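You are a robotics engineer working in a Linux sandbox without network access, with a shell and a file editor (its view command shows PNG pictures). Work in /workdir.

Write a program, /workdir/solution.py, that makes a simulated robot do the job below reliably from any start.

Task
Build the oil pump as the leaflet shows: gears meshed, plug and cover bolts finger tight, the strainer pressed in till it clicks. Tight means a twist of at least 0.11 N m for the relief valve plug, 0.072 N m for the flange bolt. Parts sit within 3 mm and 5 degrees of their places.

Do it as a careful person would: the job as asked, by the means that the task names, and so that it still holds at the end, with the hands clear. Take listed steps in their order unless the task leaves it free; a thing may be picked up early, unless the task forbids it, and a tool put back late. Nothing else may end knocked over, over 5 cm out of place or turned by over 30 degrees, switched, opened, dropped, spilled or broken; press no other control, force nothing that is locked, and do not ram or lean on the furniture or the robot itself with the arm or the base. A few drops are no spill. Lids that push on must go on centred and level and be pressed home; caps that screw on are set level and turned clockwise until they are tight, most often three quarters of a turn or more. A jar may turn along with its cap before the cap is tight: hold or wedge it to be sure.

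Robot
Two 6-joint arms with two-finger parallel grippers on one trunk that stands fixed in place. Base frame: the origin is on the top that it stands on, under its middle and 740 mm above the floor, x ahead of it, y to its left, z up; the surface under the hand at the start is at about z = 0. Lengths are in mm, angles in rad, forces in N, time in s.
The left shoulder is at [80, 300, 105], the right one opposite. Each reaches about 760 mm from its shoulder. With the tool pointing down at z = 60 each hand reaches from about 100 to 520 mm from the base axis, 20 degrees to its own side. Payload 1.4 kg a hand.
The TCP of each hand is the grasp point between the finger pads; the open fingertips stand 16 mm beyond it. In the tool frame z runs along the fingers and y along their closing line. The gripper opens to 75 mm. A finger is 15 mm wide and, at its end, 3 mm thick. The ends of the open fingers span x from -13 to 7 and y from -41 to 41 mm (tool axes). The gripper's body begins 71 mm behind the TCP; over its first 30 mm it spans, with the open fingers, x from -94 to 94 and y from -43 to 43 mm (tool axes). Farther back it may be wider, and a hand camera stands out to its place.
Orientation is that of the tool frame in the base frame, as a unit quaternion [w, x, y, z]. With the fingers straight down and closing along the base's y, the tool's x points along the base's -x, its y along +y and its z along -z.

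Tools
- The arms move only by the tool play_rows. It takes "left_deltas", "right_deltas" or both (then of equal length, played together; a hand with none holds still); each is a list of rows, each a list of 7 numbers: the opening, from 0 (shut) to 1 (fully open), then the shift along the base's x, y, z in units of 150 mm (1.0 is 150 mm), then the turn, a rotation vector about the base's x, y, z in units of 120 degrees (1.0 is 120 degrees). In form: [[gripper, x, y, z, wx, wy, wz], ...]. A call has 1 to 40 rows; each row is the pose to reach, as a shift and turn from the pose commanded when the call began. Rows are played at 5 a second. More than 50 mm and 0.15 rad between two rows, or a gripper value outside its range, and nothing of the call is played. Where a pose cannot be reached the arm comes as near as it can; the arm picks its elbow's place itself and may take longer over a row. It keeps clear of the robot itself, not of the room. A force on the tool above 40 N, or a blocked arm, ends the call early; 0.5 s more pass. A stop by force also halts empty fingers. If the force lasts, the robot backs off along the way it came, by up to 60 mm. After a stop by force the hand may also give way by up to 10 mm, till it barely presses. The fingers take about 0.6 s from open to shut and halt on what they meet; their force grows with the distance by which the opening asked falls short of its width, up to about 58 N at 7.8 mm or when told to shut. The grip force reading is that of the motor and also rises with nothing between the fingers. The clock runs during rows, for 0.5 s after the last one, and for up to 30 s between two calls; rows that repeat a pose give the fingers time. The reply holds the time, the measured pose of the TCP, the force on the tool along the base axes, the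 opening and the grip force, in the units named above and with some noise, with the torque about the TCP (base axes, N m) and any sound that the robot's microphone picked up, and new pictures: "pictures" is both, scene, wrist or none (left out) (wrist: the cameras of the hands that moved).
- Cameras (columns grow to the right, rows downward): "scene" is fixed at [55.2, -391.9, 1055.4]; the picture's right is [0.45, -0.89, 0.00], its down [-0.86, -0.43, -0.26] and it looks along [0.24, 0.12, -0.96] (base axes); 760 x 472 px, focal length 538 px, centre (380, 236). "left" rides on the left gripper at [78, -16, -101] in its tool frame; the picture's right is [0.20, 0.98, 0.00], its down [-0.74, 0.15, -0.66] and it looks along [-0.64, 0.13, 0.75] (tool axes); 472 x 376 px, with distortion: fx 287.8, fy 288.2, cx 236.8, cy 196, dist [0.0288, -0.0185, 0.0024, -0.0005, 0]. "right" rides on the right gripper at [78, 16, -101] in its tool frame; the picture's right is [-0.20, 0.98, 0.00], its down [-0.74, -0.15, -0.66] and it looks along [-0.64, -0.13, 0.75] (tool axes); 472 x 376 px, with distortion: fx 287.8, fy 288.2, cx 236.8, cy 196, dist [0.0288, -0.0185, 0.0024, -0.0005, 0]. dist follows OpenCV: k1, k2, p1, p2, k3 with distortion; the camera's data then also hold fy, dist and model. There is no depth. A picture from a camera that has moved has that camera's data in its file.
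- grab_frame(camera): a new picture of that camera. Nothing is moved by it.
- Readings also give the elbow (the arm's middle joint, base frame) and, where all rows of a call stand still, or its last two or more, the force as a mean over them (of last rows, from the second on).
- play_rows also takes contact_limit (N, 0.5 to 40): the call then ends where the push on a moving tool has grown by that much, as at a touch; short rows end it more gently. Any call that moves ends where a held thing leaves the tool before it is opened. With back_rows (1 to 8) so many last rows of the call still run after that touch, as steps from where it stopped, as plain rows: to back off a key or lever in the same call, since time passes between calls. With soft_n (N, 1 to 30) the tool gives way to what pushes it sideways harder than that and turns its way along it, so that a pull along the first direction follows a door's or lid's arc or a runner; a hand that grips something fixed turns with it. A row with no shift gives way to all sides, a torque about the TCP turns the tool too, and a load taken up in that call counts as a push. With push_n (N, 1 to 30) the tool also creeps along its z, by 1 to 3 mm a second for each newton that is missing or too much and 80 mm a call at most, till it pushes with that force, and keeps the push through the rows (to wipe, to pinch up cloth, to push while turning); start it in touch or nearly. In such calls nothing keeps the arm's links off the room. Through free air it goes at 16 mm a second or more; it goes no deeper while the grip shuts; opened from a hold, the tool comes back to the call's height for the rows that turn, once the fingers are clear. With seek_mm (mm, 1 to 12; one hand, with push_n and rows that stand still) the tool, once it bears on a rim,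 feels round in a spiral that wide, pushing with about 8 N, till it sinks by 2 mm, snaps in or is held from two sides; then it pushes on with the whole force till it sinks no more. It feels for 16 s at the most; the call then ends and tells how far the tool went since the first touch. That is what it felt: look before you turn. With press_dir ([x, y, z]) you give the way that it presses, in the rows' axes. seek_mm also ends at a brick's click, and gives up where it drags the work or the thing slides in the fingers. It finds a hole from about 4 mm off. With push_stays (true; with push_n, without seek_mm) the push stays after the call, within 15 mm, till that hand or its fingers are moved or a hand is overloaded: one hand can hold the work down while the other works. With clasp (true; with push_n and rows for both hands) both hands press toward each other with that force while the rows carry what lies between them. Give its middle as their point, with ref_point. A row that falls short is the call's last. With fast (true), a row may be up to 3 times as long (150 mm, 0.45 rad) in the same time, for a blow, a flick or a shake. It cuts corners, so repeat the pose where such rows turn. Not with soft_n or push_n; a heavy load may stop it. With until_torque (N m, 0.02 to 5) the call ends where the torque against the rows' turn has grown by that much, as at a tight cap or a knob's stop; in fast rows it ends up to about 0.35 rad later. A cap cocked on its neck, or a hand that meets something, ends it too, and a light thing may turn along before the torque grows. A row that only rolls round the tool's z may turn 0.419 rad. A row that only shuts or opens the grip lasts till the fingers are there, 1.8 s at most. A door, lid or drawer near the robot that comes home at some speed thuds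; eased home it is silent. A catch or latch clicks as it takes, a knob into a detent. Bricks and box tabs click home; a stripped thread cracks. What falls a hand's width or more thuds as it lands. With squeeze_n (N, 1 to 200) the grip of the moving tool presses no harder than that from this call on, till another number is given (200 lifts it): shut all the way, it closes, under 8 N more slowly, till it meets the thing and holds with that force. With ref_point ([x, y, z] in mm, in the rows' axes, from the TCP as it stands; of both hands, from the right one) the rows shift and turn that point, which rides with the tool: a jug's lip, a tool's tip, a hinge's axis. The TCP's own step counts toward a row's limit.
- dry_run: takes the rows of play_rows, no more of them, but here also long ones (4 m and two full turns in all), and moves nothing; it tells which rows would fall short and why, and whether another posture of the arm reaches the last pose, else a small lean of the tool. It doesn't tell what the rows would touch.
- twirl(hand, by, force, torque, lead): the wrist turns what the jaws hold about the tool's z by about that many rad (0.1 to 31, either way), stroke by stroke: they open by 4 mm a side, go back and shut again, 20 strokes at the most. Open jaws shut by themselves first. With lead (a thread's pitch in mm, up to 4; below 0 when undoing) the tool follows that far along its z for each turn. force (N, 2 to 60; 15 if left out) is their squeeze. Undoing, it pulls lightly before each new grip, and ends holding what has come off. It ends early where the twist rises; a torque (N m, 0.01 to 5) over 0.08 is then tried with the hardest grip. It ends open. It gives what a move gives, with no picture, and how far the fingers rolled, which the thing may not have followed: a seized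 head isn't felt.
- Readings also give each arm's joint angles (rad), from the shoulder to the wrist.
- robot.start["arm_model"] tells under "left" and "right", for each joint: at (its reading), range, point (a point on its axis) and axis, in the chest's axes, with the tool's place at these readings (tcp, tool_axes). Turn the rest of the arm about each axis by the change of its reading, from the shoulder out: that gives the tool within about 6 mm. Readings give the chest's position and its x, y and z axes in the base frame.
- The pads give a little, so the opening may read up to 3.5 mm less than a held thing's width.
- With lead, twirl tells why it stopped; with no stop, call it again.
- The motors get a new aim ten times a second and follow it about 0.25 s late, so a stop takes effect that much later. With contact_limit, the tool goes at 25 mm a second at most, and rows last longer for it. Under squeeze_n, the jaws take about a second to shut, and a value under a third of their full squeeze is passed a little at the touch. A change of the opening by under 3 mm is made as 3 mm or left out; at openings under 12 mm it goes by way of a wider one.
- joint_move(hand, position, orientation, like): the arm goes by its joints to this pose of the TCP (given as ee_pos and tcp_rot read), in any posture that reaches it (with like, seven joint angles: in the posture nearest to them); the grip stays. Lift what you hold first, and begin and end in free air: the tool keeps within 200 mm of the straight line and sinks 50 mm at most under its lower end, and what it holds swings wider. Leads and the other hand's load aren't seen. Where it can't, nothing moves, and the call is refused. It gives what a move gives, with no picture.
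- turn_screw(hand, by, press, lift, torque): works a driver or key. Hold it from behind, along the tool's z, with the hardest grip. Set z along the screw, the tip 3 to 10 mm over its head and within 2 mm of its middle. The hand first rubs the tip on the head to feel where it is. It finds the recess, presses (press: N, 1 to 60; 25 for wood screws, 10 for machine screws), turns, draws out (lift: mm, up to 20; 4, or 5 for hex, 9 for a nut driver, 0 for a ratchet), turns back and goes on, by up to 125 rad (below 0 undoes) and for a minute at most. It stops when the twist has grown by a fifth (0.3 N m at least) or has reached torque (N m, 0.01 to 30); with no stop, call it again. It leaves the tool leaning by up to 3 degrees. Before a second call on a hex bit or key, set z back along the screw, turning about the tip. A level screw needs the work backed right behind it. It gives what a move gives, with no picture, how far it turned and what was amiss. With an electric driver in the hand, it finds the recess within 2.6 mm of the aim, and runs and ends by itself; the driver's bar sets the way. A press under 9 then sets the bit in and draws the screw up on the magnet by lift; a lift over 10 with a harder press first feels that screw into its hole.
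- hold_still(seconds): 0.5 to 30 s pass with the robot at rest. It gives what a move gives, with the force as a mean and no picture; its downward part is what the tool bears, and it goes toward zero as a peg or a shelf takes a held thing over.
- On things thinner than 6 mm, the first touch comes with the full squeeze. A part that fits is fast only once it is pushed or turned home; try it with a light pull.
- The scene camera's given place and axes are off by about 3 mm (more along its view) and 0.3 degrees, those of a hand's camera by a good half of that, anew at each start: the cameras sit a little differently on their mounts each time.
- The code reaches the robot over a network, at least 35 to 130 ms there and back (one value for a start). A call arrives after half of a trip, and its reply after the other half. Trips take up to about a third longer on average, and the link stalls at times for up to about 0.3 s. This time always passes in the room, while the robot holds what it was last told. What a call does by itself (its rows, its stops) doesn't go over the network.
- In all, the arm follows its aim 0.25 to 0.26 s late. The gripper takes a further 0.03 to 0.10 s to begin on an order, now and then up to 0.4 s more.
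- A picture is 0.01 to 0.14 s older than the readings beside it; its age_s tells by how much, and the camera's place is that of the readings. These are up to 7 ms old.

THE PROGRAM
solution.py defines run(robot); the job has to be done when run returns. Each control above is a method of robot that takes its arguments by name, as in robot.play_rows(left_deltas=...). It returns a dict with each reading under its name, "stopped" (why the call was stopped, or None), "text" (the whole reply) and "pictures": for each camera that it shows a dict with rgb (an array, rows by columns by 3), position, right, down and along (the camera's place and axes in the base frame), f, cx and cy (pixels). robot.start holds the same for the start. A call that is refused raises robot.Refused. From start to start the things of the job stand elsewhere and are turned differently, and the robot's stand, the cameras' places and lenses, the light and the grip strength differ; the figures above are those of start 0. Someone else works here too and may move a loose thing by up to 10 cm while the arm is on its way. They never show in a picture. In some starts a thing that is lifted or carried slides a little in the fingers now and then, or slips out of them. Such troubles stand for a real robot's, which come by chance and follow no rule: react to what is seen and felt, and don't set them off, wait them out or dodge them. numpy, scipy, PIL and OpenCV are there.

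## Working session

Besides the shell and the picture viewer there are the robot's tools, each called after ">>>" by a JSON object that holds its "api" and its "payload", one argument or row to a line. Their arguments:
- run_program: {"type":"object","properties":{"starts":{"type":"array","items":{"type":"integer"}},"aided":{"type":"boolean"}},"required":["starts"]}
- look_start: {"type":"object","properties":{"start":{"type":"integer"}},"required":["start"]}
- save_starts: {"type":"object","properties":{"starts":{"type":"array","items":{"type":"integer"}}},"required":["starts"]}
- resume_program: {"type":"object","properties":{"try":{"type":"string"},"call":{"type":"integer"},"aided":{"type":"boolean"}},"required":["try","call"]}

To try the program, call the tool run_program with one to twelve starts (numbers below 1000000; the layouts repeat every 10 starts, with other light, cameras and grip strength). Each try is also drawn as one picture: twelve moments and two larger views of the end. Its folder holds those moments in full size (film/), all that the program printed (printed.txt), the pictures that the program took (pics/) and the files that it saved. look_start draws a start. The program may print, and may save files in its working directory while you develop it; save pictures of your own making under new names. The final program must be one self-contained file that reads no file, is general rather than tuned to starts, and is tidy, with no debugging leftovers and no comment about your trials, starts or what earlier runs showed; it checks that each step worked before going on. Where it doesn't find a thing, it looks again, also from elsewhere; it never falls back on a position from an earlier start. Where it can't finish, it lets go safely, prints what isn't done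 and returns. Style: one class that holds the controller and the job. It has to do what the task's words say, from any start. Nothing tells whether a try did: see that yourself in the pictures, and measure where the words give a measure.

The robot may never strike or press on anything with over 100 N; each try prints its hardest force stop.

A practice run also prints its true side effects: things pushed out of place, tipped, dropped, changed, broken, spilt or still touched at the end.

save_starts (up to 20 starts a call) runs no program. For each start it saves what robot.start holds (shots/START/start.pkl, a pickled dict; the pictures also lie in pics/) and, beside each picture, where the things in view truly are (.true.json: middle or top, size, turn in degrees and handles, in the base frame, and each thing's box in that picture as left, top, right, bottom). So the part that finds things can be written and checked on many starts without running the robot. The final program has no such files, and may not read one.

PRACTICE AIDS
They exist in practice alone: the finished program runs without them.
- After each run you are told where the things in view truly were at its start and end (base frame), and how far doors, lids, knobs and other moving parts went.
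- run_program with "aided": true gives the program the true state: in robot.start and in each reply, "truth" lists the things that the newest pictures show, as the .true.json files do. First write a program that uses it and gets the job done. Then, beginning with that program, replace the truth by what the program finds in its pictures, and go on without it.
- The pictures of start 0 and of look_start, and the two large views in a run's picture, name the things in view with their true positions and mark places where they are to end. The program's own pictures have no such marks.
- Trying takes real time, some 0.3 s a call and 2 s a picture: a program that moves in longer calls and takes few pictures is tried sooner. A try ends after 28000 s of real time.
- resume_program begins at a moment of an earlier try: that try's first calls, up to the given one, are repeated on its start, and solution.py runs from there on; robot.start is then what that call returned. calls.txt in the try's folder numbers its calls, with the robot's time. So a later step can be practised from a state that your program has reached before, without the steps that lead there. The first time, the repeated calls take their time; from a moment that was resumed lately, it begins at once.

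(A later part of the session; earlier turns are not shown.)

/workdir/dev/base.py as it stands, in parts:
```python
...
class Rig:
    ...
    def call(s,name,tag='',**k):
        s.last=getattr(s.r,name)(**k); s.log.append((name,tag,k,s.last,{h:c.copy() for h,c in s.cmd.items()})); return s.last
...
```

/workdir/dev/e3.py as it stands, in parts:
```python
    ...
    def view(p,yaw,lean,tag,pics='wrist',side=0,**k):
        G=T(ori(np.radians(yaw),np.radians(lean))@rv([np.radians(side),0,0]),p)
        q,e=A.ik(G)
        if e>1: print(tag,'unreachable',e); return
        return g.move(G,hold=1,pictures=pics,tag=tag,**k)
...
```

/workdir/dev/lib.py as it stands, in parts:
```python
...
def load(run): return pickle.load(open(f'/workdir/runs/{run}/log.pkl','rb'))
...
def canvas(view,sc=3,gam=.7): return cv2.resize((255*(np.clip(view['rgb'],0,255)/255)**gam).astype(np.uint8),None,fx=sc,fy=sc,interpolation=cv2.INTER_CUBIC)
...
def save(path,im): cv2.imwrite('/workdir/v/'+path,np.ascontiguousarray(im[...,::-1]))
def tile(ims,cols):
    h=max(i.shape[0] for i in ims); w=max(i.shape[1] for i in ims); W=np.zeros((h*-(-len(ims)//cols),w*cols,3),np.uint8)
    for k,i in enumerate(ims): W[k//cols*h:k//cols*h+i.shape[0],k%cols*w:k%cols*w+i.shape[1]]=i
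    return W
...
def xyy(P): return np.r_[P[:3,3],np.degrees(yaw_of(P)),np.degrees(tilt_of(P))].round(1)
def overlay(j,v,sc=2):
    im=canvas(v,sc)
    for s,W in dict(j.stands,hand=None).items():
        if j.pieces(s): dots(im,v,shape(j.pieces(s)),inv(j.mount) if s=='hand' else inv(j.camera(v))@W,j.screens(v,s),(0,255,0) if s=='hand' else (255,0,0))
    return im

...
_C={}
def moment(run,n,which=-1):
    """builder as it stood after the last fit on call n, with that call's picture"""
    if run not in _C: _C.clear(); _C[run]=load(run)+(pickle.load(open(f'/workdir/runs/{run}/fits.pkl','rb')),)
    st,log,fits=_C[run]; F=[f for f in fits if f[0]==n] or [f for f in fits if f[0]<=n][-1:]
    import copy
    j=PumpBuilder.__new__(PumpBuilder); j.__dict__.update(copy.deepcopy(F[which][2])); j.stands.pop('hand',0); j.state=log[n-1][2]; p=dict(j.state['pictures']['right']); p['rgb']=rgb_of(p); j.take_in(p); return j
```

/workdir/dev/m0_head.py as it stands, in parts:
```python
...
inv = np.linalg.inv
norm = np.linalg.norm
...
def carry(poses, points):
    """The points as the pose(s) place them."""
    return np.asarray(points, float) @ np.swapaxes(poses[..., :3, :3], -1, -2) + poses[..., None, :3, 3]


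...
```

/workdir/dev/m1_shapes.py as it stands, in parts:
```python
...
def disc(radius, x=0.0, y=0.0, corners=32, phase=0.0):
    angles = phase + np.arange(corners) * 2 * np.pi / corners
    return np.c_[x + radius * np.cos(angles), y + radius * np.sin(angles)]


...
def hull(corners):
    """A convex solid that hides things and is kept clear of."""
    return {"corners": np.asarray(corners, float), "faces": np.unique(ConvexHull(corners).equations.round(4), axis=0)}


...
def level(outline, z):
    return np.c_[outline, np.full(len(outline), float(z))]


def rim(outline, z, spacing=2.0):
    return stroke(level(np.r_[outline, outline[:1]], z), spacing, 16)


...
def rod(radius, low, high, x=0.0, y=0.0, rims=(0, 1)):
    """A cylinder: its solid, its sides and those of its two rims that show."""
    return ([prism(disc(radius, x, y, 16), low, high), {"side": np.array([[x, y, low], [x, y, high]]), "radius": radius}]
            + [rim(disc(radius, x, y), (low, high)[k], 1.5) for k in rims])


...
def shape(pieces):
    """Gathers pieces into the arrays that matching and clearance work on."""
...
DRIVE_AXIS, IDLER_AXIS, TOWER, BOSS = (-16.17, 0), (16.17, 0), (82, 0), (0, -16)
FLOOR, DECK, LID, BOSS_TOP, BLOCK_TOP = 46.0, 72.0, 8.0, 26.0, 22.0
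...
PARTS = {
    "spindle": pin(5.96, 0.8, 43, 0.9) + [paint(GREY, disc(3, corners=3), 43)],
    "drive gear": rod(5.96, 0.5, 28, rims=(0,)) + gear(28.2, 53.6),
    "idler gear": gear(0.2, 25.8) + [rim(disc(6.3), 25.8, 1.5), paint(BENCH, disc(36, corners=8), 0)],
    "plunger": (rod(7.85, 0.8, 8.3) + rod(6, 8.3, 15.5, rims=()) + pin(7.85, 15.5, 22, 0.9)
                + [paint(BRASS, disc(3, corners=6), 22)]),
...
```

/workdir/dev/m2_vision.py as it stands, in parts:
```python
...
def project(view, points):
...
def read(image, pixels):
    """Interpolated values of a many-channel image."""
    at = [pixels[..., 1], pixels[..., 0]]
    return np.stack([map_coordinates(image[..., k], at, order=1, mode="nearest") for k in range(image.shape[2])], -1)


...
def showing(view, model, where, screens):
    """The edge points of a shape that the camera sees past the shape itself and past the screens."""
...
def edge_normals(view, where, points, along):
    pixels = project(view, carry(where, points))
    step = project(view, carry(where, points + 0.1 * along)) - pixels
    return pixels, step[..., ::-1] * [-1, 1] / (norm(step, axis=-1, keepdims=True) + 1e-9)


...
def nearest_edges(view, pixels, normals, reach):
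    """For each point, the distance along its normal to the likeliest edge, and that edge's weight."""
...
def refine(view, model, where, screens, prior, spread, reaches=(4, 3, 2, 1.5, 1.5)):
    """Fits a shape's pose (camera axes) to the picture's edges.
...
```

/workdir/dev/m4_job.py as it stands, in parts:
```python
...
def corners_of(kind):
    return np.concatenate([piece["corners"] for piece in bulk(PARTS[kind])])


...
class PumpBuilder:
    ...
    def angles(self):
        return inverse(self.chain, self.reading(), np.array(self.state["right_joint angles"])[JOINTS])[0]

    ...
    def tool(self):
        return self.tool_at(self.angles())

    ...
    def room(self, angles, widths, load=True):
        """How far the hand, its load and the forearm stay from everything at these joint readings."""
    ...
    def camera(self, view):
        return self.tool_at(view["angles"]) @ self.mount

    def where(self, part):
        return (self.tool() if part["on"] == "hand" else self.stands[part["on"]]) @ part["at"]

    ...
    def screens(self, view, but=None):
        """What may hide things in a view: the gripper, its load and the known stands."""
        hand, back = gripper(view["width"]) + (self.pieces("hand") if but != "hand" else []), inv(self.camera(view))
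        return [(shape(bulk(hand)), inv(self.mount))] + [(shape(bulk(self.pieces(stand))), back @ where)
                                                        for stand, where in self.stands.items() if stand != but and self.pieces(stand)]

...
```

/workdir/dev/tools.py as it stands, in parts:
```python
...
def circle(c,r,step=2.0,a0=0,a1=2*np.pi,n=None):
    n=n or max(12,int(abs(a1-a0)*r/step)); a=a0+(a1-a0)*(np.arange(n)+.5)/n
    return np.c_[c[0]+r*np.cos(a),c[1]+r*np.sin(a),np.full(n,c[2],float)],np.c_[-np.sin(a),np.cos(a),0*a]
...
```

```bash
cd /workdir/runs; grep -v ' see ' 023_start1/notes.txt | grep -v ' part ' | cut -c1-150 | awk 'NR>7' | head -64; grep -E 'bore|proud' 023_start*/notes.txt | cut -c1-100
```

```text
KEPT s0 after call 16
[16|50] ===== spindle
[17|68] grip spindle 0.00 8 0.29 0.03 False
[21|78] shut 10.60 56.00 [-0.4  0.  -0.5  0.1 -0.2  0. ] T[191, -140] z[8, 51] y-70 t0
[24|84] DROPPED [ 312.9 -134.9   87. ]
[24|84] TROUBLE the spindle is lost
[27|90] spied 0 1.24 [230.1 -88.   -2.   93.   90. ] T[235, -89] z[0, 12] y-177 t90
[28|95] closer 1.23 [227.8 -86.7  -1.4  93.   90. ] T[235, -89] z[0, 12] y-177 t90
[29|98] grip spindle 515.66 5 37.47 1.98 True
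[34|113] shut 41.80 56.30 [-0.4 -0.3 -0.9 -0.3  0.   0. ] T[235, -89] z[0, 12] y-176 t90
[42|135] spied 0 0.95 [ 292.6 -437.8   -2.   -60.7   90. ] T[301, -438] z[-2, 14] y-149 t90
[43|139] closer 1.11 [ 293.2 -436.3   -1.8  -59.4   90. ] T[301, -438] z[-2, 14] y-149 t90
[44|142] grip spindle 515.66 18 42.98 6.99 True
[49|157] shut 41.80 56.00 [ 0.4 -0.5 -0.3  0.2  0.1 -0. ] T[300, -437] z[-2, 14] y-149 t90
[52|166] SLID? 0.46 0.44
[57|178] spied 0 1.13 [ 318.6 -362.2   -1.8   30.3   90. ] T[326, -362] z[-2, 15] y120 t90
[58|182] closer 1.06 [ 317.6 -363.1   -2.4   31.2   90. ] T[326, -362] z[-2, 15] y120 t90
[59|185] grip spindle 515.66 6 37.05 1.59 True
[63|197] shut 41.80 56.10 [ 1.9 -1.1 -1.4  0.3  0.5  0.2] T[325, -363] z[-3, 15] y120 t90
[71|220] spied 0 1.33 [ 367.1 -474.9   -2.3  -30.7   90. ] T[374, -473] z[-1, 13] y-120 t90
[72|224] closer 1.17 [ 365.4 -472.9   -1.9  -30.1   90. ] T[374, -473] z[-1, 13] y-120 t90
[73|228] grip spindle 515.66 18 70.94 34.95 True
[77|241] shut 41.80 56.00 [-0.2 -0.9 -0.2  0.2  0.1  0.1] T[374, -473] z[-1, 13] y-120 t90
[80|250] SLID? 0.63 0.59
[85|262] spied 0 1.19 [ 318.9 -365.5   -2.1 -148.8   90. ] T[327, -365] z[-2, 14] y120 t90
[86|266] closer 1.07 [ 318.4 -365.9   -2.5   31.7   90. ] T[327, -365] z[-2, 14] y120 t90
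[86|266] TROUBLE no grip on the spindle suits its seat
[89|272] grip spindle 515.66 7 36.84 1.38 True
[92|283] TROUBLE the hand rests on something
[95|291] grip spindle 515.66 6 198.11 162.14 True
[99|303] TROUBLE the hand rests on something
[102|311] grip spindle 515.66 6 191.24 155.26 True
[111|336] shut 41.80 56.40 [ 0.7 -1.5 -3.6  0.6  0.6  0.2] T[324, -367] z[-2, 14] y120 t90
[122|364] spied 0 0.99 [ 310.9 -402.6   -1.8  -60.4   90. ] T[320, -403] z[-1, 13] y-150 t90
[123|368] closer 1.13 [ 311.2 -401.6   -1.6  -60.2   90. ] T[320, -403] z[-1, 13] y-150 t90
[124|371] grip spindle 515.66 18 64.28 29.17 True
[129|386] shut 41.80 56.30 [ 0.4 -0.9 -0.1 -0.   0.1  0.2] T[320, -404] z[-1, 13] y-150 t90
   [131] STOP stopped in row 5 (right hand): the held thing left the tool; the commanded pose is now the
[131|388] TROUBLE the spindle is lost
[134|395] spied 0 1.24 [ 314.4 -404.4   -1.6  -60.5   90. ] T[323, -405] z[-1, 13] y-150 t90
[135|400] closer 1.12 [ 314.3 -404.5   -1.4  -60.4   90. ] T[323, -405] z[-1, 13] y-150 t90
[136|403] grip spindle 515.66 17 36.77 1.66 True
[140|415] shut 41.80 56.50 [ 0.7 -0.2  0.8 -0.   0.1  0.1] T[323, -404] z[-1, 13] y-150 t90
[143|425] SLID? 0.62 0.69
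[148|438] spied 0 1.32 [ 364.2 -478.    -2.4  -29.8   90. ] T[371, -477] z[-1, 13] y60 t90
[149|442] closer 1.16 [ 361.9 -477.7   -1.8  -29.4   90. ] T[371, -477] z[-1, 13] y60 t90
[150|445] grip spindle 515.66 6 50.01 13.93 True
[156|465] TROUBLE the hand rests on something
[159|474] grip spindle 515.66 6 63.84 27.77 True
[164|492] TROUBLE the hand rests on something
[164|492] TROUBLE GAVE UP the hand rests on something T[371, -477] z[-1, 13] y60 t90
KEPT s1 after call 166
[166|495] ===== drive gear
[168|505] grip drive gear 0.00 3 0.73 0.11 False
[173|517] shut 38.90 55.90 [-0.  -0.1  1.4 -0.1 -0.2  0.1] T[173, -88] z[6, 60] y-70 t0
[177|529] hover [ 2.2 -2.8  2.4 -0.  -0.7 -0.3] T[356, -142] z[50, 104] y-90 t0
[178|532] hover [ 1.1 -0.1  1.7  0.2 -0.   0.2] T[353, -140] z[49, 103] y-90 t0
[179|536] sunk 6 [ 0.4  0.1 -8.3  0.2 -0.1 -0. ] [7.3, 3.1, -0.6] T[352, -141] z[39, 93] y-90 t0
[180|539] sunk 13.00 [  0.5   0.1 -14.4  -0.3  -0.1   0.2] [4.2, 1.8, -1.2] T[352, -141] z[33, 87] y-90 t0
[182|542] seated 0.86 [-0.2  0.2 -0.1 -0.1  0.   0. ] T[353, -140] z[18, 72] y-90 t0
KEPT s2 after call 182
[182|542] ===== idler gear
[183|545] grip idler gear 0.00 1 0.40 0.39 False
[188|557] shut 38.90 55.60 [-1.2  0.1 -1.  -0.1  0.   0.1] T[254, 32] z[0, 26] y-20 t0
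023_start1/notes.txt:[253|744] proud 0.62 T[422, -210] z[15, 37] y11 t0
023_start6/notes.txt:[71|215] proud 0.00 T[422, -210] z[15, 37] y-75 t0
023_start6/notes.txt:[72|221] bore 0.28
023_start6/notes.txt:[75|229] proud 0.00 T[422, -210] z[15, 37] y-75 t0
023_start6/notes.txt:[76|235] bore 0.28
023_start6/notes.txt:[98|332] proud 0.00 T[422, -210] z[15, 37] y-75 t0
023_start6/notes.txt:[99|335] bore 0.31
023_start6/notes.txt:[112|374] proud 0.00 T[422, -210] z[37, 63] y-45 t0
023_start6/notes.txt:[113|380] bore 0.00
023_start6/notes.txt:[116|388] proud 0.00 T[422, -210] z[37, 63] y-45 t0
023_start6/notes.txt:[117|394] bore 0.00
023_start6/notes.txt:[134|462] proud 0.00 T[422, -210] z[37, 63] y-45 t0
023_start6/notes.txt:[135|466] bore 0.16
023_start6/notes.txt:[152|536] proud 0.00 T[422, -210] z[37, 63] y-45 t0
023_start6/notes.txt:[153|540] bore 0.22
023_start6/notes.txt:[169|606] proud 0.00 T[422, -210] z[37, 63] y-45 t0
023_start6/notes.txt:[170|610] bore 0.25
023_start6/notes.txt:[191|707] proud 0.00 T[422, -210] z[37, 63] y-45 t0
023_start6/notes.txt:[192|711] bore 0.00
023_start6/notes.txt:[213|807] proud 0.00 T[422, -210] z[37, 63] y-45 t0
023_start6/notes.txt:[214|811] bore 0.00
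```

```bash
cd /workdir/dev; python3 - <<'E'
from lib import *
ims=[]
for r,L in (('023_start6',[72,113,153,71,112]),('023_start1',[253])):
    for n in L:
        j=moment(r,n); im=canvas(j.view,3); 
        P=inv(j.camera(j.view))@j.stands['pump']
        for q in project(j.view,carry(P,level(disc(5,*TOWER,8),DECK-10))): cv2.circle(im,tuple(int(x) for x in (q+.5)*3),1,(0,255,0),-1)
        c=(project(j.view,carry(P,[(*TOWER,DECK)]))[0]*3).astype(int); c=np.maximum(c,110)
        ims.append(im[c[1]-110:c[1]+110,c[0]-110:c[0]+110])
A=tile(ims,6)
B=tile([overlay(j,j.view,0.93)[:300] for j in [moment('023_start1',n) for n in (91,155,163)]],3)
save('a.png',tile([A,B],1))
E
```

```text
Traceback (most recent call last):
  File "<stdin>", line 11, in <module>
  File "/workdir/dev/lib.py", line 51, in moment
    j=PumpBuilder.__new__(PumpBuilder); j.__dict__.update(copy.deepcopy(F[which][2])); j.stands.pop('hand',0); j.state=log[n-1][2]; p=dict(j.state['pictures']['right']); p['rgb']=rgb_of(p); j.take_in(p); return j
                                                                                                                                           ~~~~~~~~~~~~~~~~~~~^^^^^^^^^
KeyError: 'right'
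```

```bash
cd /workdir/dev; python3 - <<'E'
s=open('lib.py').read()
s=s.replace("    st,log,fits=_C[run]; F=","    st,log,fits=_C[run]\n    while not (log[n-1][2].get('pictures') or {}).get('right'): n-=1\n    F=")
open('lib.py','w').write(s)
from lib import *
ims=[]
for r,L in (('023_start6',[72,113,153,71,112]),('023_start1',[253])):
    for n in L:
        j=moment(r,n); im=canvas(j.view,3); 
        P=inv(j.camera(j.view))@j.stands['pump']
        for q in project(j.view,carry(P,level(disc(5,*TOWER,8),DECK-10))): cv2.circle(im,tuple(int(x) for x in (q+.5)*3),1,(0,255,0),-1)
        c=(project(j.view,carry(P,[(*TOWER,DECK)]))[0]*3).astype(int); c=np.maximum(c,110)
        ims.append(im[c[1]-110:c[1]+110,c[0]-110:c[0]+110])
A=tile(ims,6)
B=tile([overlay(j,j.view,0.93)[:220] for j in [moment('023_start1',n) for n in (91,155,163)]],3)
save('a.png',tile([A,B],1))
E
```

```text
(no output)
```

View /workdir/v/a.png

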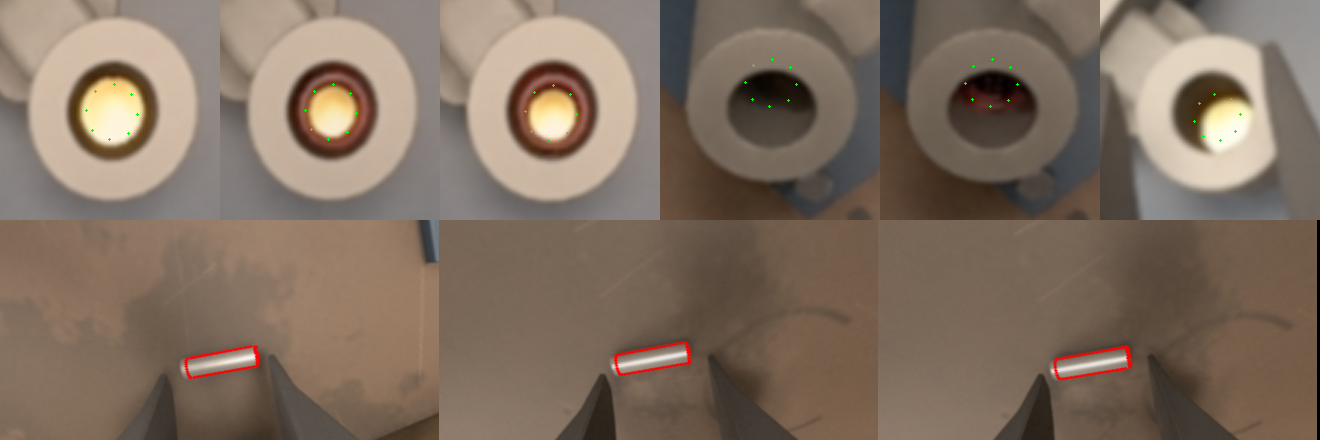

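```bash
cd /workdir/runs; grep -E 'STOP|REACH' 023_start6/notes.txt 023_start1/notes.txt | cut -c1-150; f(){ grep -v ' see ' 023_start1/notes.txt | grep -v ' part ' | awk -F'[][|]' -v a=$1 -v b=$2 '$2+0>=a && $2+0<=b' | cut -c1-135; }; f 222 252; f 305 328; f 820 900 | grep -v -E 'hover|sunk'; f 1040 1097
```

```text
023_start6/notes.txt:   [131] REACH 13 (row 13: the arm would meet the robot's body; short by 4.0 mm and 0.0 rad)
023_start6/notes.txt:   [149] REACH 13 (row 13: the arm would meet the robot's body; short by 6.0 mm and 0.0 rad)
023_start6/notes.txt:   [166] REACH 13 (row 13: the arm would meet the robot's body; short by 6.0 mm and 0.0 rad)
023_start6/notes.txt:   [228] REACH 13 (row 13: the arm would meet the robot's body; short by 5.0 mm and 0.0 rad)
023_start1/notes.txt:   [131] STOP stopped in row 5 (right hand): the held thing left the tool; the commanded pose is now the
023_start1/notes.txt:   [299] STOP stopped in row 8 (right hand): the force on the tool passed its limit at 42 N (the reading
023_start1/notes.txt:   [300] STOP stopped in row 5 (right hand): the force on the tool passed its limit at 40 N (the reading
023_start1/notes.txt:   [1062] REACH 31 (row 31: the arm would meet the robot's body; short by 4.0 mm and 0.0 rad)
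[222|647] spied 0 1.08 [ 294.5 -435.5   -2.1  118.9   90. ] T[303, -435] z[-1, 17] y29 t90
[223|650] closer 1.07 [ 294.9 -434.3   -2.1  118.8   90. ] T[303, -435] z[-1, 17] y29 t90
[224|653] grip plunger -40.00 12 18.37 2.38 False
[229|667] shut 14.10 56.10 [-1.   0.6  0.6 -0.1 -0.1  0.1] T[303, -435] z[-1, 17] y28 t90
[233|679] hover [ 1.6  0.7  1.5 -0.1 -0.3  0.4] T[423, -211] z[77, 99] y11 t1
[234|682] hover [ 0.8 -2.   1.9 -0.3 -0.6  0.2] T[421, -211] z[77, 99] y11 t1
[235|686] SLID? 0.48 0.57
[235|686] hover [ 0.9 -0.   2.4  0.5 -3.2  0.8] T[422, -210] z[78, 101] y11 t0
[236|690] sunk 6 [-0.6  1.3 -4.8  0.   0.5 -0.5] [-5.4, 1.5, -1.4] T[424, -209] z[71, 94] y9 t3
[237|693] sunk 10.00 [-0.8 -0.3 -5.9 -0.5  1.3 -0.5] [2.1, -5.1, 4.3] T[422, -209] z[70, 93] y9 t4
[238|696] SLID? 0.46 0.50
[238|696] hover [-2.9 -0.8  3.4 -0.1  2.   0.4] T[422, -208] z[79, 102] y10 t4
[239|700] SLID? 0.49 0.64
[239|700] hover [ 1.1  0.8  5.1  0.1 -4.6 -0.7] T[423, -209] z[81, 104] y9 t2
[240|703] SLID? 0.53 0.57
[240|703] hover [ 0.8  0.1  1.8 -0.3 -2.2 -1. ] T[423, -209] z[77, 101] y10 t6
[241|708] sunk 6 [-0.7  0.6 -4.9 -0.3  0.7 -0.1] [4.0, -1.4, 0.6] T[423, -208] z[70, 95] y11 t9
[242|710] sunk 10.00 [-1.9 -0.4 -5.1  0.   1.7 -0.7] [5.7, -3.4, 1.3] T[422, -207] z[70, 95] y10 t10
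[243|714] SLID? 0.50 0.53
[243|714] hover [-2.2 -1.2  4.4 -0.1  1.6 -0.7] T[421, -208] z[79, 104] y11 t9
[244|717] SLID? 0.39 0.46
[244|717] hover [-0.2  0.7  5.  -0.1  0.3 -1.1] T[423, -209] z[80, 104] y12 t8
[245|721] sunk 6 [-0.9  0.3 -4.4 -0.5  0.7 -0.1] [6.2, -1.2, 1.4] T[423, -207] z[71, 95] y13 t8
[246|723] sunk 10.00 [-2.5 -1.2 -4.4 -0.2  1.4 -0.3] [-4.5, 1.7, 1.2] T[421, -206] z[71, 95] y12 t9
[247|727] SLID? 0.50 0.59
[247|727] hover [-4.2 -1.7  2.4 -0.5  6.3  0.4] T[421, -207] z[78, 102] y13 t8
[248|731] hover [ 1.3  0.7  5.3  0.6 -0.3  0.2] T[423, -211] z[82, 104] y13 t2
[249|734] hover [ 1.1  0.9  3.5  0.3 -1.5  0.2] T[424, -210] z[80, 102] y13 t2
[250|738] sunk 6 [-0.5 -1.2 -8.4 -0.5 -0.7  0. ] [6.4, -1.5, -0.9] T[422, -210] z[68, 90] y12 t3
[251|740] sunk 10.00 [-0.5 -1.1 -9.6 -0.4  0.1 -0.2] [3.3, -0.6, -1.3] T[422, -211] z[66, 89] y12 t3
[306|874] seated 0.35 [0. 0. 0. 0. 0. 0.] T[155, -206] z[12, 38] y-70 t0
[306|874] seated 0.35 [0. 0. 0. 0. 0. 0.] T[155, -206] z[12, 38] y-70 t0
[307|880] spied 0 1.05 [ 147.3 -206.7   20.7   -2.3    0. ] T[155, -206] z[12, 38] y-70 t0
[308|884] closer 1.07 [ 147.3 -206.3   20.5  -10.2    0. ] T[155, -206] z[12, 38] y-70 t0
[309|886] MOVED spring
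[309|886] TROUBLE the spring is lost
[312|894] seated 0.35 [0. 0. 0. 0. 0. 0.] T[155, -206] z[12, 38] y-70 t0
[312|894] seated 0.35 [0. 0. 0. 0. 0. 0.] T[155, -206] z[12, 38] y-70 t0
[313|900] spied 0 1.07 [ 143.8 -210.1   20.4 -144.4   90. ] T[155, -206] z[12, 38] y-70 t0
[314|904] closer 0.97 [ 147.7 -206.6   20.7   -9.2    0. ] T[155, -206] z[12, 38] y-70 t0
[315|906] grip spring 0.00 2 1.53 1.13 False
[320|922] shut 0.00 42.90 [ 0.3 -0.8  0.3  0.   0.1  0. ] T[155, -206] z[12, 38] y-70 t0
[320|922] TROUBLE the fingers did not shut on the spring
[323|930] grip spring 0.00 3 1.57 1.17 False
[328|945] shut 0.00 42.90 [-1.4 -1.3 -0.1 -0.3 -0.2  0.3] T[155, -206] z[12, 38] y-70 t0
[328|945] TROUBLE the fingers did not shut on the spring
[826|2315] seated 0.81 [ 0.3 -0.1 -0.6 -0.1  0.1 -0. ] T[363, -152] z[72, 98] y-45 t0
[826|2315] ===== bolt
[827|2319] grip bolt 7.00 1 2.11 0.15 False
[834|2336] shut 11.90 56.40 [-0.1  0.1 -0.8  0.1 -0.1 -0. ] T[471, -385] z[12, 38] y-35 t0
[837|2342] DROPPED [ 454.4 -271.3   64.3]
[837|2342] TROUBLE the bolt is lost
[840|2348] spied 0 1.03 [ 453.8 -264.9   -1.9  -85.1   74. ] T[460, -263] z[-7, 22] y-140 t73
[841|2353] closer 1.00 [ 452.2 -263.    -1.8  -83.5   74. ] T[460, -263] z[-7, 22] y-140 t73
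[842|2356] grip bolt -35.00 10 19.16 4.59 False
[847|2374] shut 0.00 43.10 [ 0.3  1.7 -0.5 -0.1 -0.   0.1] T[461, -262] z[-8, 22] y-147 t73
[847|2374] TROUBLE the fingers did not shut on the bolt
[850|2384] grip bolt -40.00 10 20.22 4.56 False
[856|2405] shut 0.00 43.30 [-0.6 -1.2 -0.3  0.1  0.1 -0.2] T[472, -235] z[-6, 20] y95 t73
[856|2405] TROUBLE the fingers did not shut on the bolt
[859|2416] MOVED bolt
[859|2416] TROUBLE the bolt is lost
[862|2422] spied 0 0.97 [ 465.5 -234.    -1.7    7.1   74. ] T[472, -235] z[-6, 20] y95 t73
[863|2427] closer 1.06 [ 465.3 -232.6   -1.8    7.9   74. ] T[472, -235] z[-6, 20] y95 t73
[864|2430] grip bolt 80.00 22 29.84 2.10 True
[868|2441] shut 11.90 55.60 [ 0.2  1.2 -0.   0.2  0.   0.3] T[471, -236] z[-4, 21] y100 t72
[876|2461] spied 0 1.14 [ 298.1 -433.5   -2.2  -89.4  104. ] T[307, -433] z[-5, 24] y10 t104
[877|2464] closer 1.19 [ 298.1 -434.2   -2.5  -89.5  104. ] T[307, -433] z[-5, 24] y10 t104
[878|2466] grip bolt 100.00 22 56.00 28.86 True
[887|2492] shut 13.40 55.40 [ 0.3  0.5 -0.9  0.4  0.5  0.2] T[304, -433] z[-4, 23] y7 t100
[896|2513] spied 0 1.06 [ 325.  -359.    -1.7  -39.3   74. ] T[333, -360] z[-8, 22] y25 t73
[897|2516] closer 1.02 [ 325.4 -358.5   -1.6  -40.7   74. ] T[333, -360] z[-8, 22] y25 t73
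[898|2518] grip bolt 45.00 23 27.79 7.81 False
[1047|2980] spied 0 1.08 [ 319.9 -459.8   -2.  -116.3   71. ] T[331, -455] z[-31, 68] y-5 t71
[1048|2986] closer 0.79 [ 320.9 -458.8   -1.9 -115.5   71. ] T[331, -455] z[-31, 68] y-5 t71
[1049|2993] spied 1 0.23 [ 188.  -562.6   -2.1  167.9   71. ] T[331, -455] z[-31, 68] y-5 t71
[1050|3002] spied 2 0.25 [ 297.1 -153.3   43.6    4.3  180. ] T[331, -455] z[-31, 68] y-5 t71
[1051|3010] spied 3 0.27 [ 416.4 -381.6   -2.7  -22.    71. ] T[331, -455] z[-31, 68] y-5 t71
[1052|3017] spied 4 0.31 [ 383.4 -206.3    6.6  150.2   71. ] T[331, -455] z[-31, 68] y-5 t71
[1053|3026] spied 5 1.00 [ 318.9 -458.2   -2.8 -115.1   71. ] T[331, -455] z[-31, 68] y-5 t71
[1054|3033] closer 0.75 [ 321.  -457.9   -2.  -115.2   71. ] T[331, -455] z[-31, 68] y-5 t71
[1055|3040] spied 6 0.18 [ 422.8 -428.5   -1.8  137.4   71. ] T[331, -455] z[-31, 68] y-5 t71
[1056|3046] spied 7 0.25 [ 218.4 -636.7   -1.7 -164.1   71. ] T[331, -455] z[-31, 68] y-5 t71
[1057|3055] spied 8 0.34 [ 424.2 -375.8   -1.5 -125.2   71. ] T[331, -455] z[-31, 68] y-5 t71
[1058|3062] spied 9 0.26 [ 289.4 -216.    -1.3   46.    71. ] T[331, -455] z[-31, 68] y-5 t71
[1059|3070] spied 10 0.30 [ 422.8 -365.7   -1.4   32.3   71. ] T[331, -455] z[-31, 68] y-5 t71
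[1060|3078] spied 11 0.00 False T[331, -455] z[-31, 68] y-5 t71
[1061|3084] spied 12 0.41 [  71.6 -195.7   -1.8   11.3   71. ] T[331, -455] z[-31, 68] y-5 t71
   [1062] REACH 31 (row 31: the arm would meet the robot's body; short by 4.0 mm and 0.0 rad)
[1062|3096] TROUBLE the hand met something
[1065|3103] spied 0 1.02 [ 321.6 -459.1   -2.6 -115.9   71. ] T[331, -455] z[-31, 68] y-5 t71
[1066|3110] closer 0.69 [ 320.4 -459.5   -2.2 -115.4   71. ] T[331, -455] z[-31, 68] y-5 t71
[1067|3117] spied 1 0.25 [  64.4 -374.9   -1.4   -7.8  180. ] T[331, -455] z[-31, 68] y-5 t71
[1068|3126] spied 2 0.26 [ 297.8 -152.8   43.4   -6.1  180. ] T[331, -455] z[-31, 68] y-5 t71
[1069|3133] spied 3 0.30 [ 418.1 -381.4   -2.4  -19.3   71. ] T[331, -455] z[-31, 68] y-5 t71
[1070|3140] spied 4 0.24 [ 240.  -645.9   -1.6   -7.   180. ] T[331, -455] z[-31, 68] y-5 t71
[1071|3153] spied 5 0.28 [ 361.4 -179.2    6.3 -165.3   71. ] T[331, -455] z[-31, 68] y-5 t71
[1072|3162] spied 6 0.34 [ 422.9 -370.6   -2.    95.5   71. ] T[331, -455] z[-31, 68] y-5 t71
[1073|3168] spied 7 0.30 [ 398.2 -399.5   -1.9 -126.9   71. ] T[331, -455] z[-31, 68] y-5 t71
[1074|3175] spied 8 0.17 [ 771.3 -601.2   -2.9   -0.3   71. ] T[331, -455] z[-31, 68] y-5 t71
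[1075|3182] spied 9 0.36 [ 305.  -481.9   -1.9   90.6   71. ] T[331, -455] z[-31, 68] y-5 t71
[1076|3194] spied 10 0.31 [ 313.6 -147.8   -1.5  135.    71. ] T[331, -455] z[-31, 68] y-5 t71
[1077|3202] spied 11 0.40 [  71.8 -195.4   -1.5    7.2   71. ] T[331, -455] z[-31, 68] y-5 t71
[1078|3212] spied 12 0.42 [ 394.7 -391.9   -1.4  171.1   71. ] T[331, -455] z[-31, 68] y-5 t71
[1079|3219] spied 13 1.02 [ 320.1 -463.5   -2.4 -114.8   71. ] T[331, -455] z[-31, 68] y-5 t71
[1080|3228] closer 0.76 [ 320.8 -458.9   -1.8 -115.2   71. ] T[331, -455] z[-31, 68] y-5 t71
[1081|3232] grip strainer 25.00 1 7.73 1.41 False
[1090|3260] TROUBLE the hand rests on something
[1093|3268] grip strainer 25.00 1 7.70 1.38 False
[1096|3280] TROUBLE the hand rests on something
```

```bash
cd /workdir/dev
cat > cv.py <<'E'
# usage: cv.py out kind:run:call[,call] ... ; close crops with and without the model
from lib import *
import sys
def crop(j,kind,size=220):
    p=[p for p in j.parts if p['kind']==kind and p['on']!=None]; p=min(p,key=lambda p:norm(j.where(p)[:3,3]-j.tool()[:3,3]))
    W=inv(j.camera(j.view))@j.where(p); px=project(j.view,carry(W,corners_of(kind))); c=(px.min(0)+px.max(0))/2; sc=size/(1.25*np.ptp(px,axis=0).max())
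    M=np.array([[sc,0,size/2-sc*c[0]],[0,sc,size/2-sc*c[1]]]); g=j.view['rgb']; im=cv2.warpAffine(g,M,(size,size),flags=cv2.INTER_CUBIC); im=(255*np.clip(im/np.percentile(im,98),0,1)**.75).astype(np.uint8); im2=im.copy()
    for q in project(j.view,carry(W,showing(j.view,shape(PARTS[kind]),W,j.screens(j.view,p['on']))[0]))@M[:,:2].T+M[:,2]: cv2.circle(im2,tuple(int(x) for x in q),1,(0,255,255),-1)
    return np.r_[im,im2]
if __name__=='__main__':
    ims=[]
    for a in sys.argv[2:]:
        kind,r,n=a.split(':')
        for k in n.split(','): ims.append(crop(moment(r.replace('_','_start'),int(k)),kind.replace('-',' ')))
    save(sys.argv[1],tile(ims,6))
E
grep -E 'grip (plunger|strainer|spring|dowel)' ../runs/023_start1/notes.txt | cut -c1-40 | tr '\n' ';'; python3 cv.py a.png plunger:023_1:224,213 strainer:023_1:1081,1093,1039 spring:023_6:100,107 bolt:023_1:842,864,878 dowel:023_1:402 spindle:023_1:29
```

```text
[197|582] grip plunger 0.00 7 1.15 0.09 ;[210|618] grip plunger -110.00 12 34.40 ;[224|653] grip plunger -40.00 12 18.37 2;[256|754] grip plunger 0.00 4 2.42 1.91 ;[267|779] grip plunger 0.00 4 2.08 1.91 ;[279|806] grip plunger 0.00 4 2.19 1.91 ;[288|827] grip plunger 0.00 4 1.95 1.91 ;[315|906] grip spring 0.00 2 1.53 1.13 F;[323|930] grip spring 0.00 3 1.57 1.17 F;[331|952] grip spring 0.00 4 1.39 0.99 F;[338|969] grip spring 0.00 4 1.53 1.14 F;[345|987] grip spring 0.00 4 1.44 1.05 F;[372|1059] grip dowel 0.00 10 0.23 0.23 ;[384|1086] grip dowel 515.66 18 43.02 2.;[401|1137] grip dowel 515.66 6 43.01 2.2;[421|1192] grip dowel 515.66 16 41.52 1.;[442|1250] grip dowel 515.66 6 43.21 2.4;[468|1328] grip dowel 515.66 17 40.58 0.;[492|1394] grip dowel -90.00 12 41.72 1.;[514|1449] grip dowel 515.66 6 41.94 1.6;[528|1487] grip dowel 515.66 16 42.38 1.;[551|1546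] grip dowel -90.00 12 39.81 3.;[572|1599] grip dowel 515.66 6 44.13 3.4;[589|1648] grip dowel 515.66 16 41.49 1.;[610|1706] grip dowel -90.00 12 44.06 3.;[632|1759] grip dowel -90.00 12 41.71 2.;[653|1814] grip dowel 515.66 16 42.25 1.;[676|1875] grip dowel 515.66 6 43.48 3.2;[696|1932] grip dowel 515.66 18 44.16 3.;[713|1979] grip dowel -90.00 12 41.68 2.;[734|2033] grip dowel 515.66 17 42.59 1.;[752|2081] grip dowel 515.66 6 41.95 1.6;[766|2120] grip dowel -40.00 12 19.59 3.;[793|2206] grip dowel 0.00 8 1.76 0.44 F;[1000|2800] grip strainer 25.00 2 7.65 1;[1029|2933] grip strainer -100.00 12 25.;[1081|3232] grip strainer 25.00 1 7.73 1;[1093|3268] grip strainer 25.00 1 7.70 1;[1099|3288] grip strainer 25.00 1 7.71 1;[1108|3315] grip strainer 25.00 1 7.71 1;[1115|3338] grip strainer 25.00 1 7.71 1;
```

View /workdir/v/a.png

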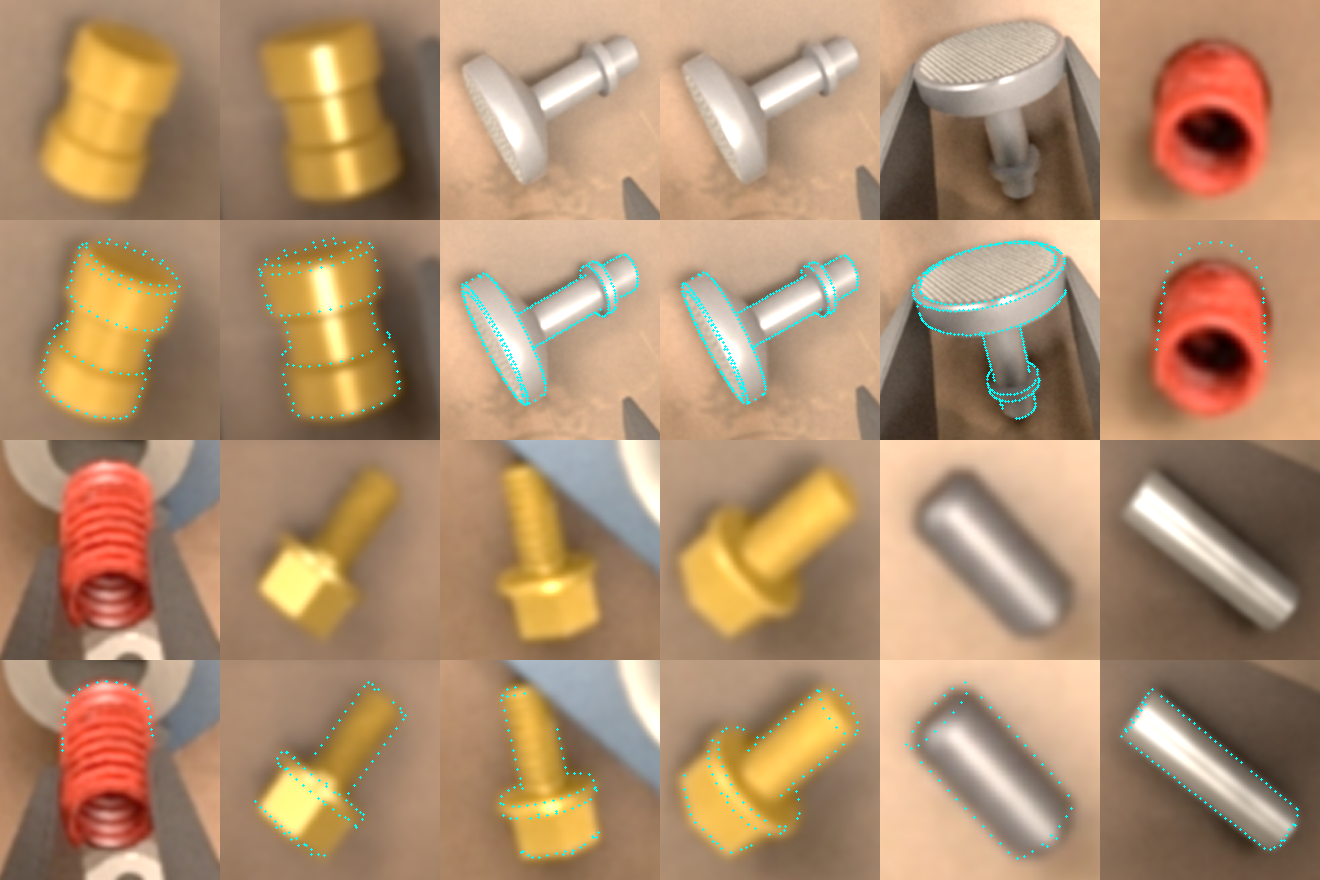

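```bash
cd /workdir/dev; cat > fit2.py <<'E'
from lib import *
import sys
def cone(r0,r1,z0,z1):
    return [hull(np.r_[level(disc(r0,corners=16),z0),level(disc(r1,corners=16),z1)])]
def bpin(r,lo,hi,b): return rod(r,lo+b,hi-b)+[rim(disc(r-b),z,1.5) for z in (lo,hi)]
def blunt(r,lo,hi,b): return rod(r,lo+b,hi-b)
M={'plunger':([7.85,0.7,7.3,6.0,14.7],lambda r,b,a,w,c: rod(r,b,a)+rod(w,a,c,rims=())+rod(r,c,22-b)),
 'spring':([6.85,1.0,25.2,4.7,25.3],lambda r,a,b,h,z: rod(r,a,b)+[rim(disc(h),z,1.5)]),
 'dowel':([5,0.8,19.2,4.2],lambda r,a,b,t: rod(r,a,b)+[rim(disc(t),20,1.5)]),
 'spindle':([5.96,0.8,42.1,5.1],lambda r,a,b,t: rod(r,a,b)+[rim(disc(t),43,1.5)]),
 'strainer':([7.9,.5,11.5,14.3,18,28.5,61,69,25.6,54],lambda r,f,c,c0,c1,R,h0,h1,m,n: rod(r,f,c0,rims=(0,))+rod(c,c0,c1)+rod(r,c1,n,rims=(1,))+cone(r,R,n,h0)+rod(R,h0,h1)+[rim(disc(m),70)])}
kind=sys.argv[1]; D=[]
for run in ['023_start1','023_start6','021_start3','021_start4','021_start6','021_start20','021_start7']:
    fits=pickle.load(open(f'/workdir/runs/{run}/fits.pkl','rb')); N=sorted({f[0] for f in fits if len(f[1])>2 and f[1][1]==kind and f[1][0] in('part','see') and f[1][2]>.3})
    for n in N[::1+len(N)//(24 if run=='023_start1' else 4)]:
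        j=moment(run,n); P=[p for p in j.parts if p['kind']==kind and p['on'] in ('hand',kind)]
        if P: p=P[0]; D.append((j.view,inv(j.camera(j.view))@j.where(p),j.screens(j.view,p['on']),p['on']))
def score(pieces,update=False):
    m=shape(pieces); S=[]
    for k,(v,W,sc,on) in enumerate(D):
        f,s,c=refine(v,m,W,sc,W,[1,1,1,.02,.02,.001],(2,1.5,1.5)); 
        pts,al=showing(v,m,f,sc); px,nm=edge_normals(v,f,pts,al); g,w=nearest_edges(v,px,nm,1.5); S.append((s,np.mean(np.minimum(2*w,1)*np.exp(-g*g/.5)) if len(g) else 0,on=='hand'))
    S=np.array(S); return S[:,1].mean(),S[S[:,2]>0,0].mean(),S[S[:,2]==0,0].mean() if (S[:,2]==0).any() else 0
x,f=M[kind]; x=np.array(x,float); print(kind,len(D),'old',np.round(score(PARTS[kind]),3)); best=score(f(*x)); print(np.round(best,3))
for step in (.8,.4,.2):
    for i in range(len(x)):
        for d in (step,-step):
            while True:
                y=x.copy(); y[i]+=d; s=score(f(*y))
                if s[0]>best[0]+.001: x,best=y,s
                else: break
print(x,np.round(best,3))
E
export OMP_NUM_THREADS=1; (timeout 560 python3 fit2.py plunger; timeout 300 python3 fit2.py spring; timeout 300 python3 fit2.py spindle) & (timeout 560 python3 fit2.py strainer; timeout 200 python3 fit2.py dowel); wait
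```

```text
plunger 25 old [0.56 0.67 0.69]
[0.61 0.74 0.72]
[ 7.85  1.1   6.9   6.4  14.9 ] [0.65 0.77 0.67]
spring 31 old [0.69 0.96 0.68]
[0.42 0.64 0.42]
[ 7.05  1.6  26.8   4.7  25.3 ] [0.51 0.72 0.48]
spindle 38 old [0.77 0.9  0.82]
[0.77 0.89 0.82]
[ 5.96  0.8  41.7   4.9 ] [0.78 0.91 0.78]
strainer 27 old [0.58 0.7  0.67]
[0.53 0.65 0.64]
[ 8.1  0.5 11.7 13.7 18.2 28.9 61.  70.4 25.6 53.6] [0.67 0.83 0.71]
dowel 35 old [0.63 0.72 0.76]
[0.61 0.71 0.71]
[ 5.   1.4 19.8  5. ] [0.7  0.81 0.75]
```

```bash
cd /workdir/dev; python3 - <<'E'
from lib import *
st,log=load('023_start1')
for n in range(1082,1091):
    r=log[n-1][2]; print(n,len(log[n-1][1]['right_deltas']),r['right_ee_pos'],r['right_force'],r['right_gripper_width'],bool(r.get('pictures')))
j=moment('023_start1',1090); print(xyy(j.tool()),np.degrees(j.angles()),j.room(j.angles(),67))
save('a.png',tile([overlay(j,j.view,1)[:300] for j in [moment('023_start1',n) for n in (1090,846,855)]],3))
E
```

```text
1082 19 [307.5, -492.7, 73.4] [0.2, 0.7, 1.7] 68.6 False
1083 12 [306.6, -492.0, 70.9] [3.0, -3.9, -0.2] 68.6 True
1084 11 [309.2, -491.1, 71.4] [0.1, -1.7, -0.2] 68.6 False
1085 17 [308.2, -488.6, 38.9] [0.5, -2.0, 6.0] 68.4 False
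1086 10 [308.4, -488.5, 38.7] [0.1, -5.8, 9.8] 68.4 False
1087 10 [308.3, -489.0, 38.5] [1.8, -6.1, 11.0] 68.2 False
1088 10 [308.7, -488.6, 37.9] [-1.7, -3.9, 10.4] 68.4 False
1089 10 [308.2, -488.8, 37.1] [2.5, -5.9, 15.4] 68.2 False
1090 10 [308.4, -489.1, 37.6] [0.8, -4.0, 15.1] 68.2 False
[ 304.9 -487.1   72.9   82.3  136.6] [-60.69  31.8   94.07  76.    52.52  34.36] 9.784614562988281
```

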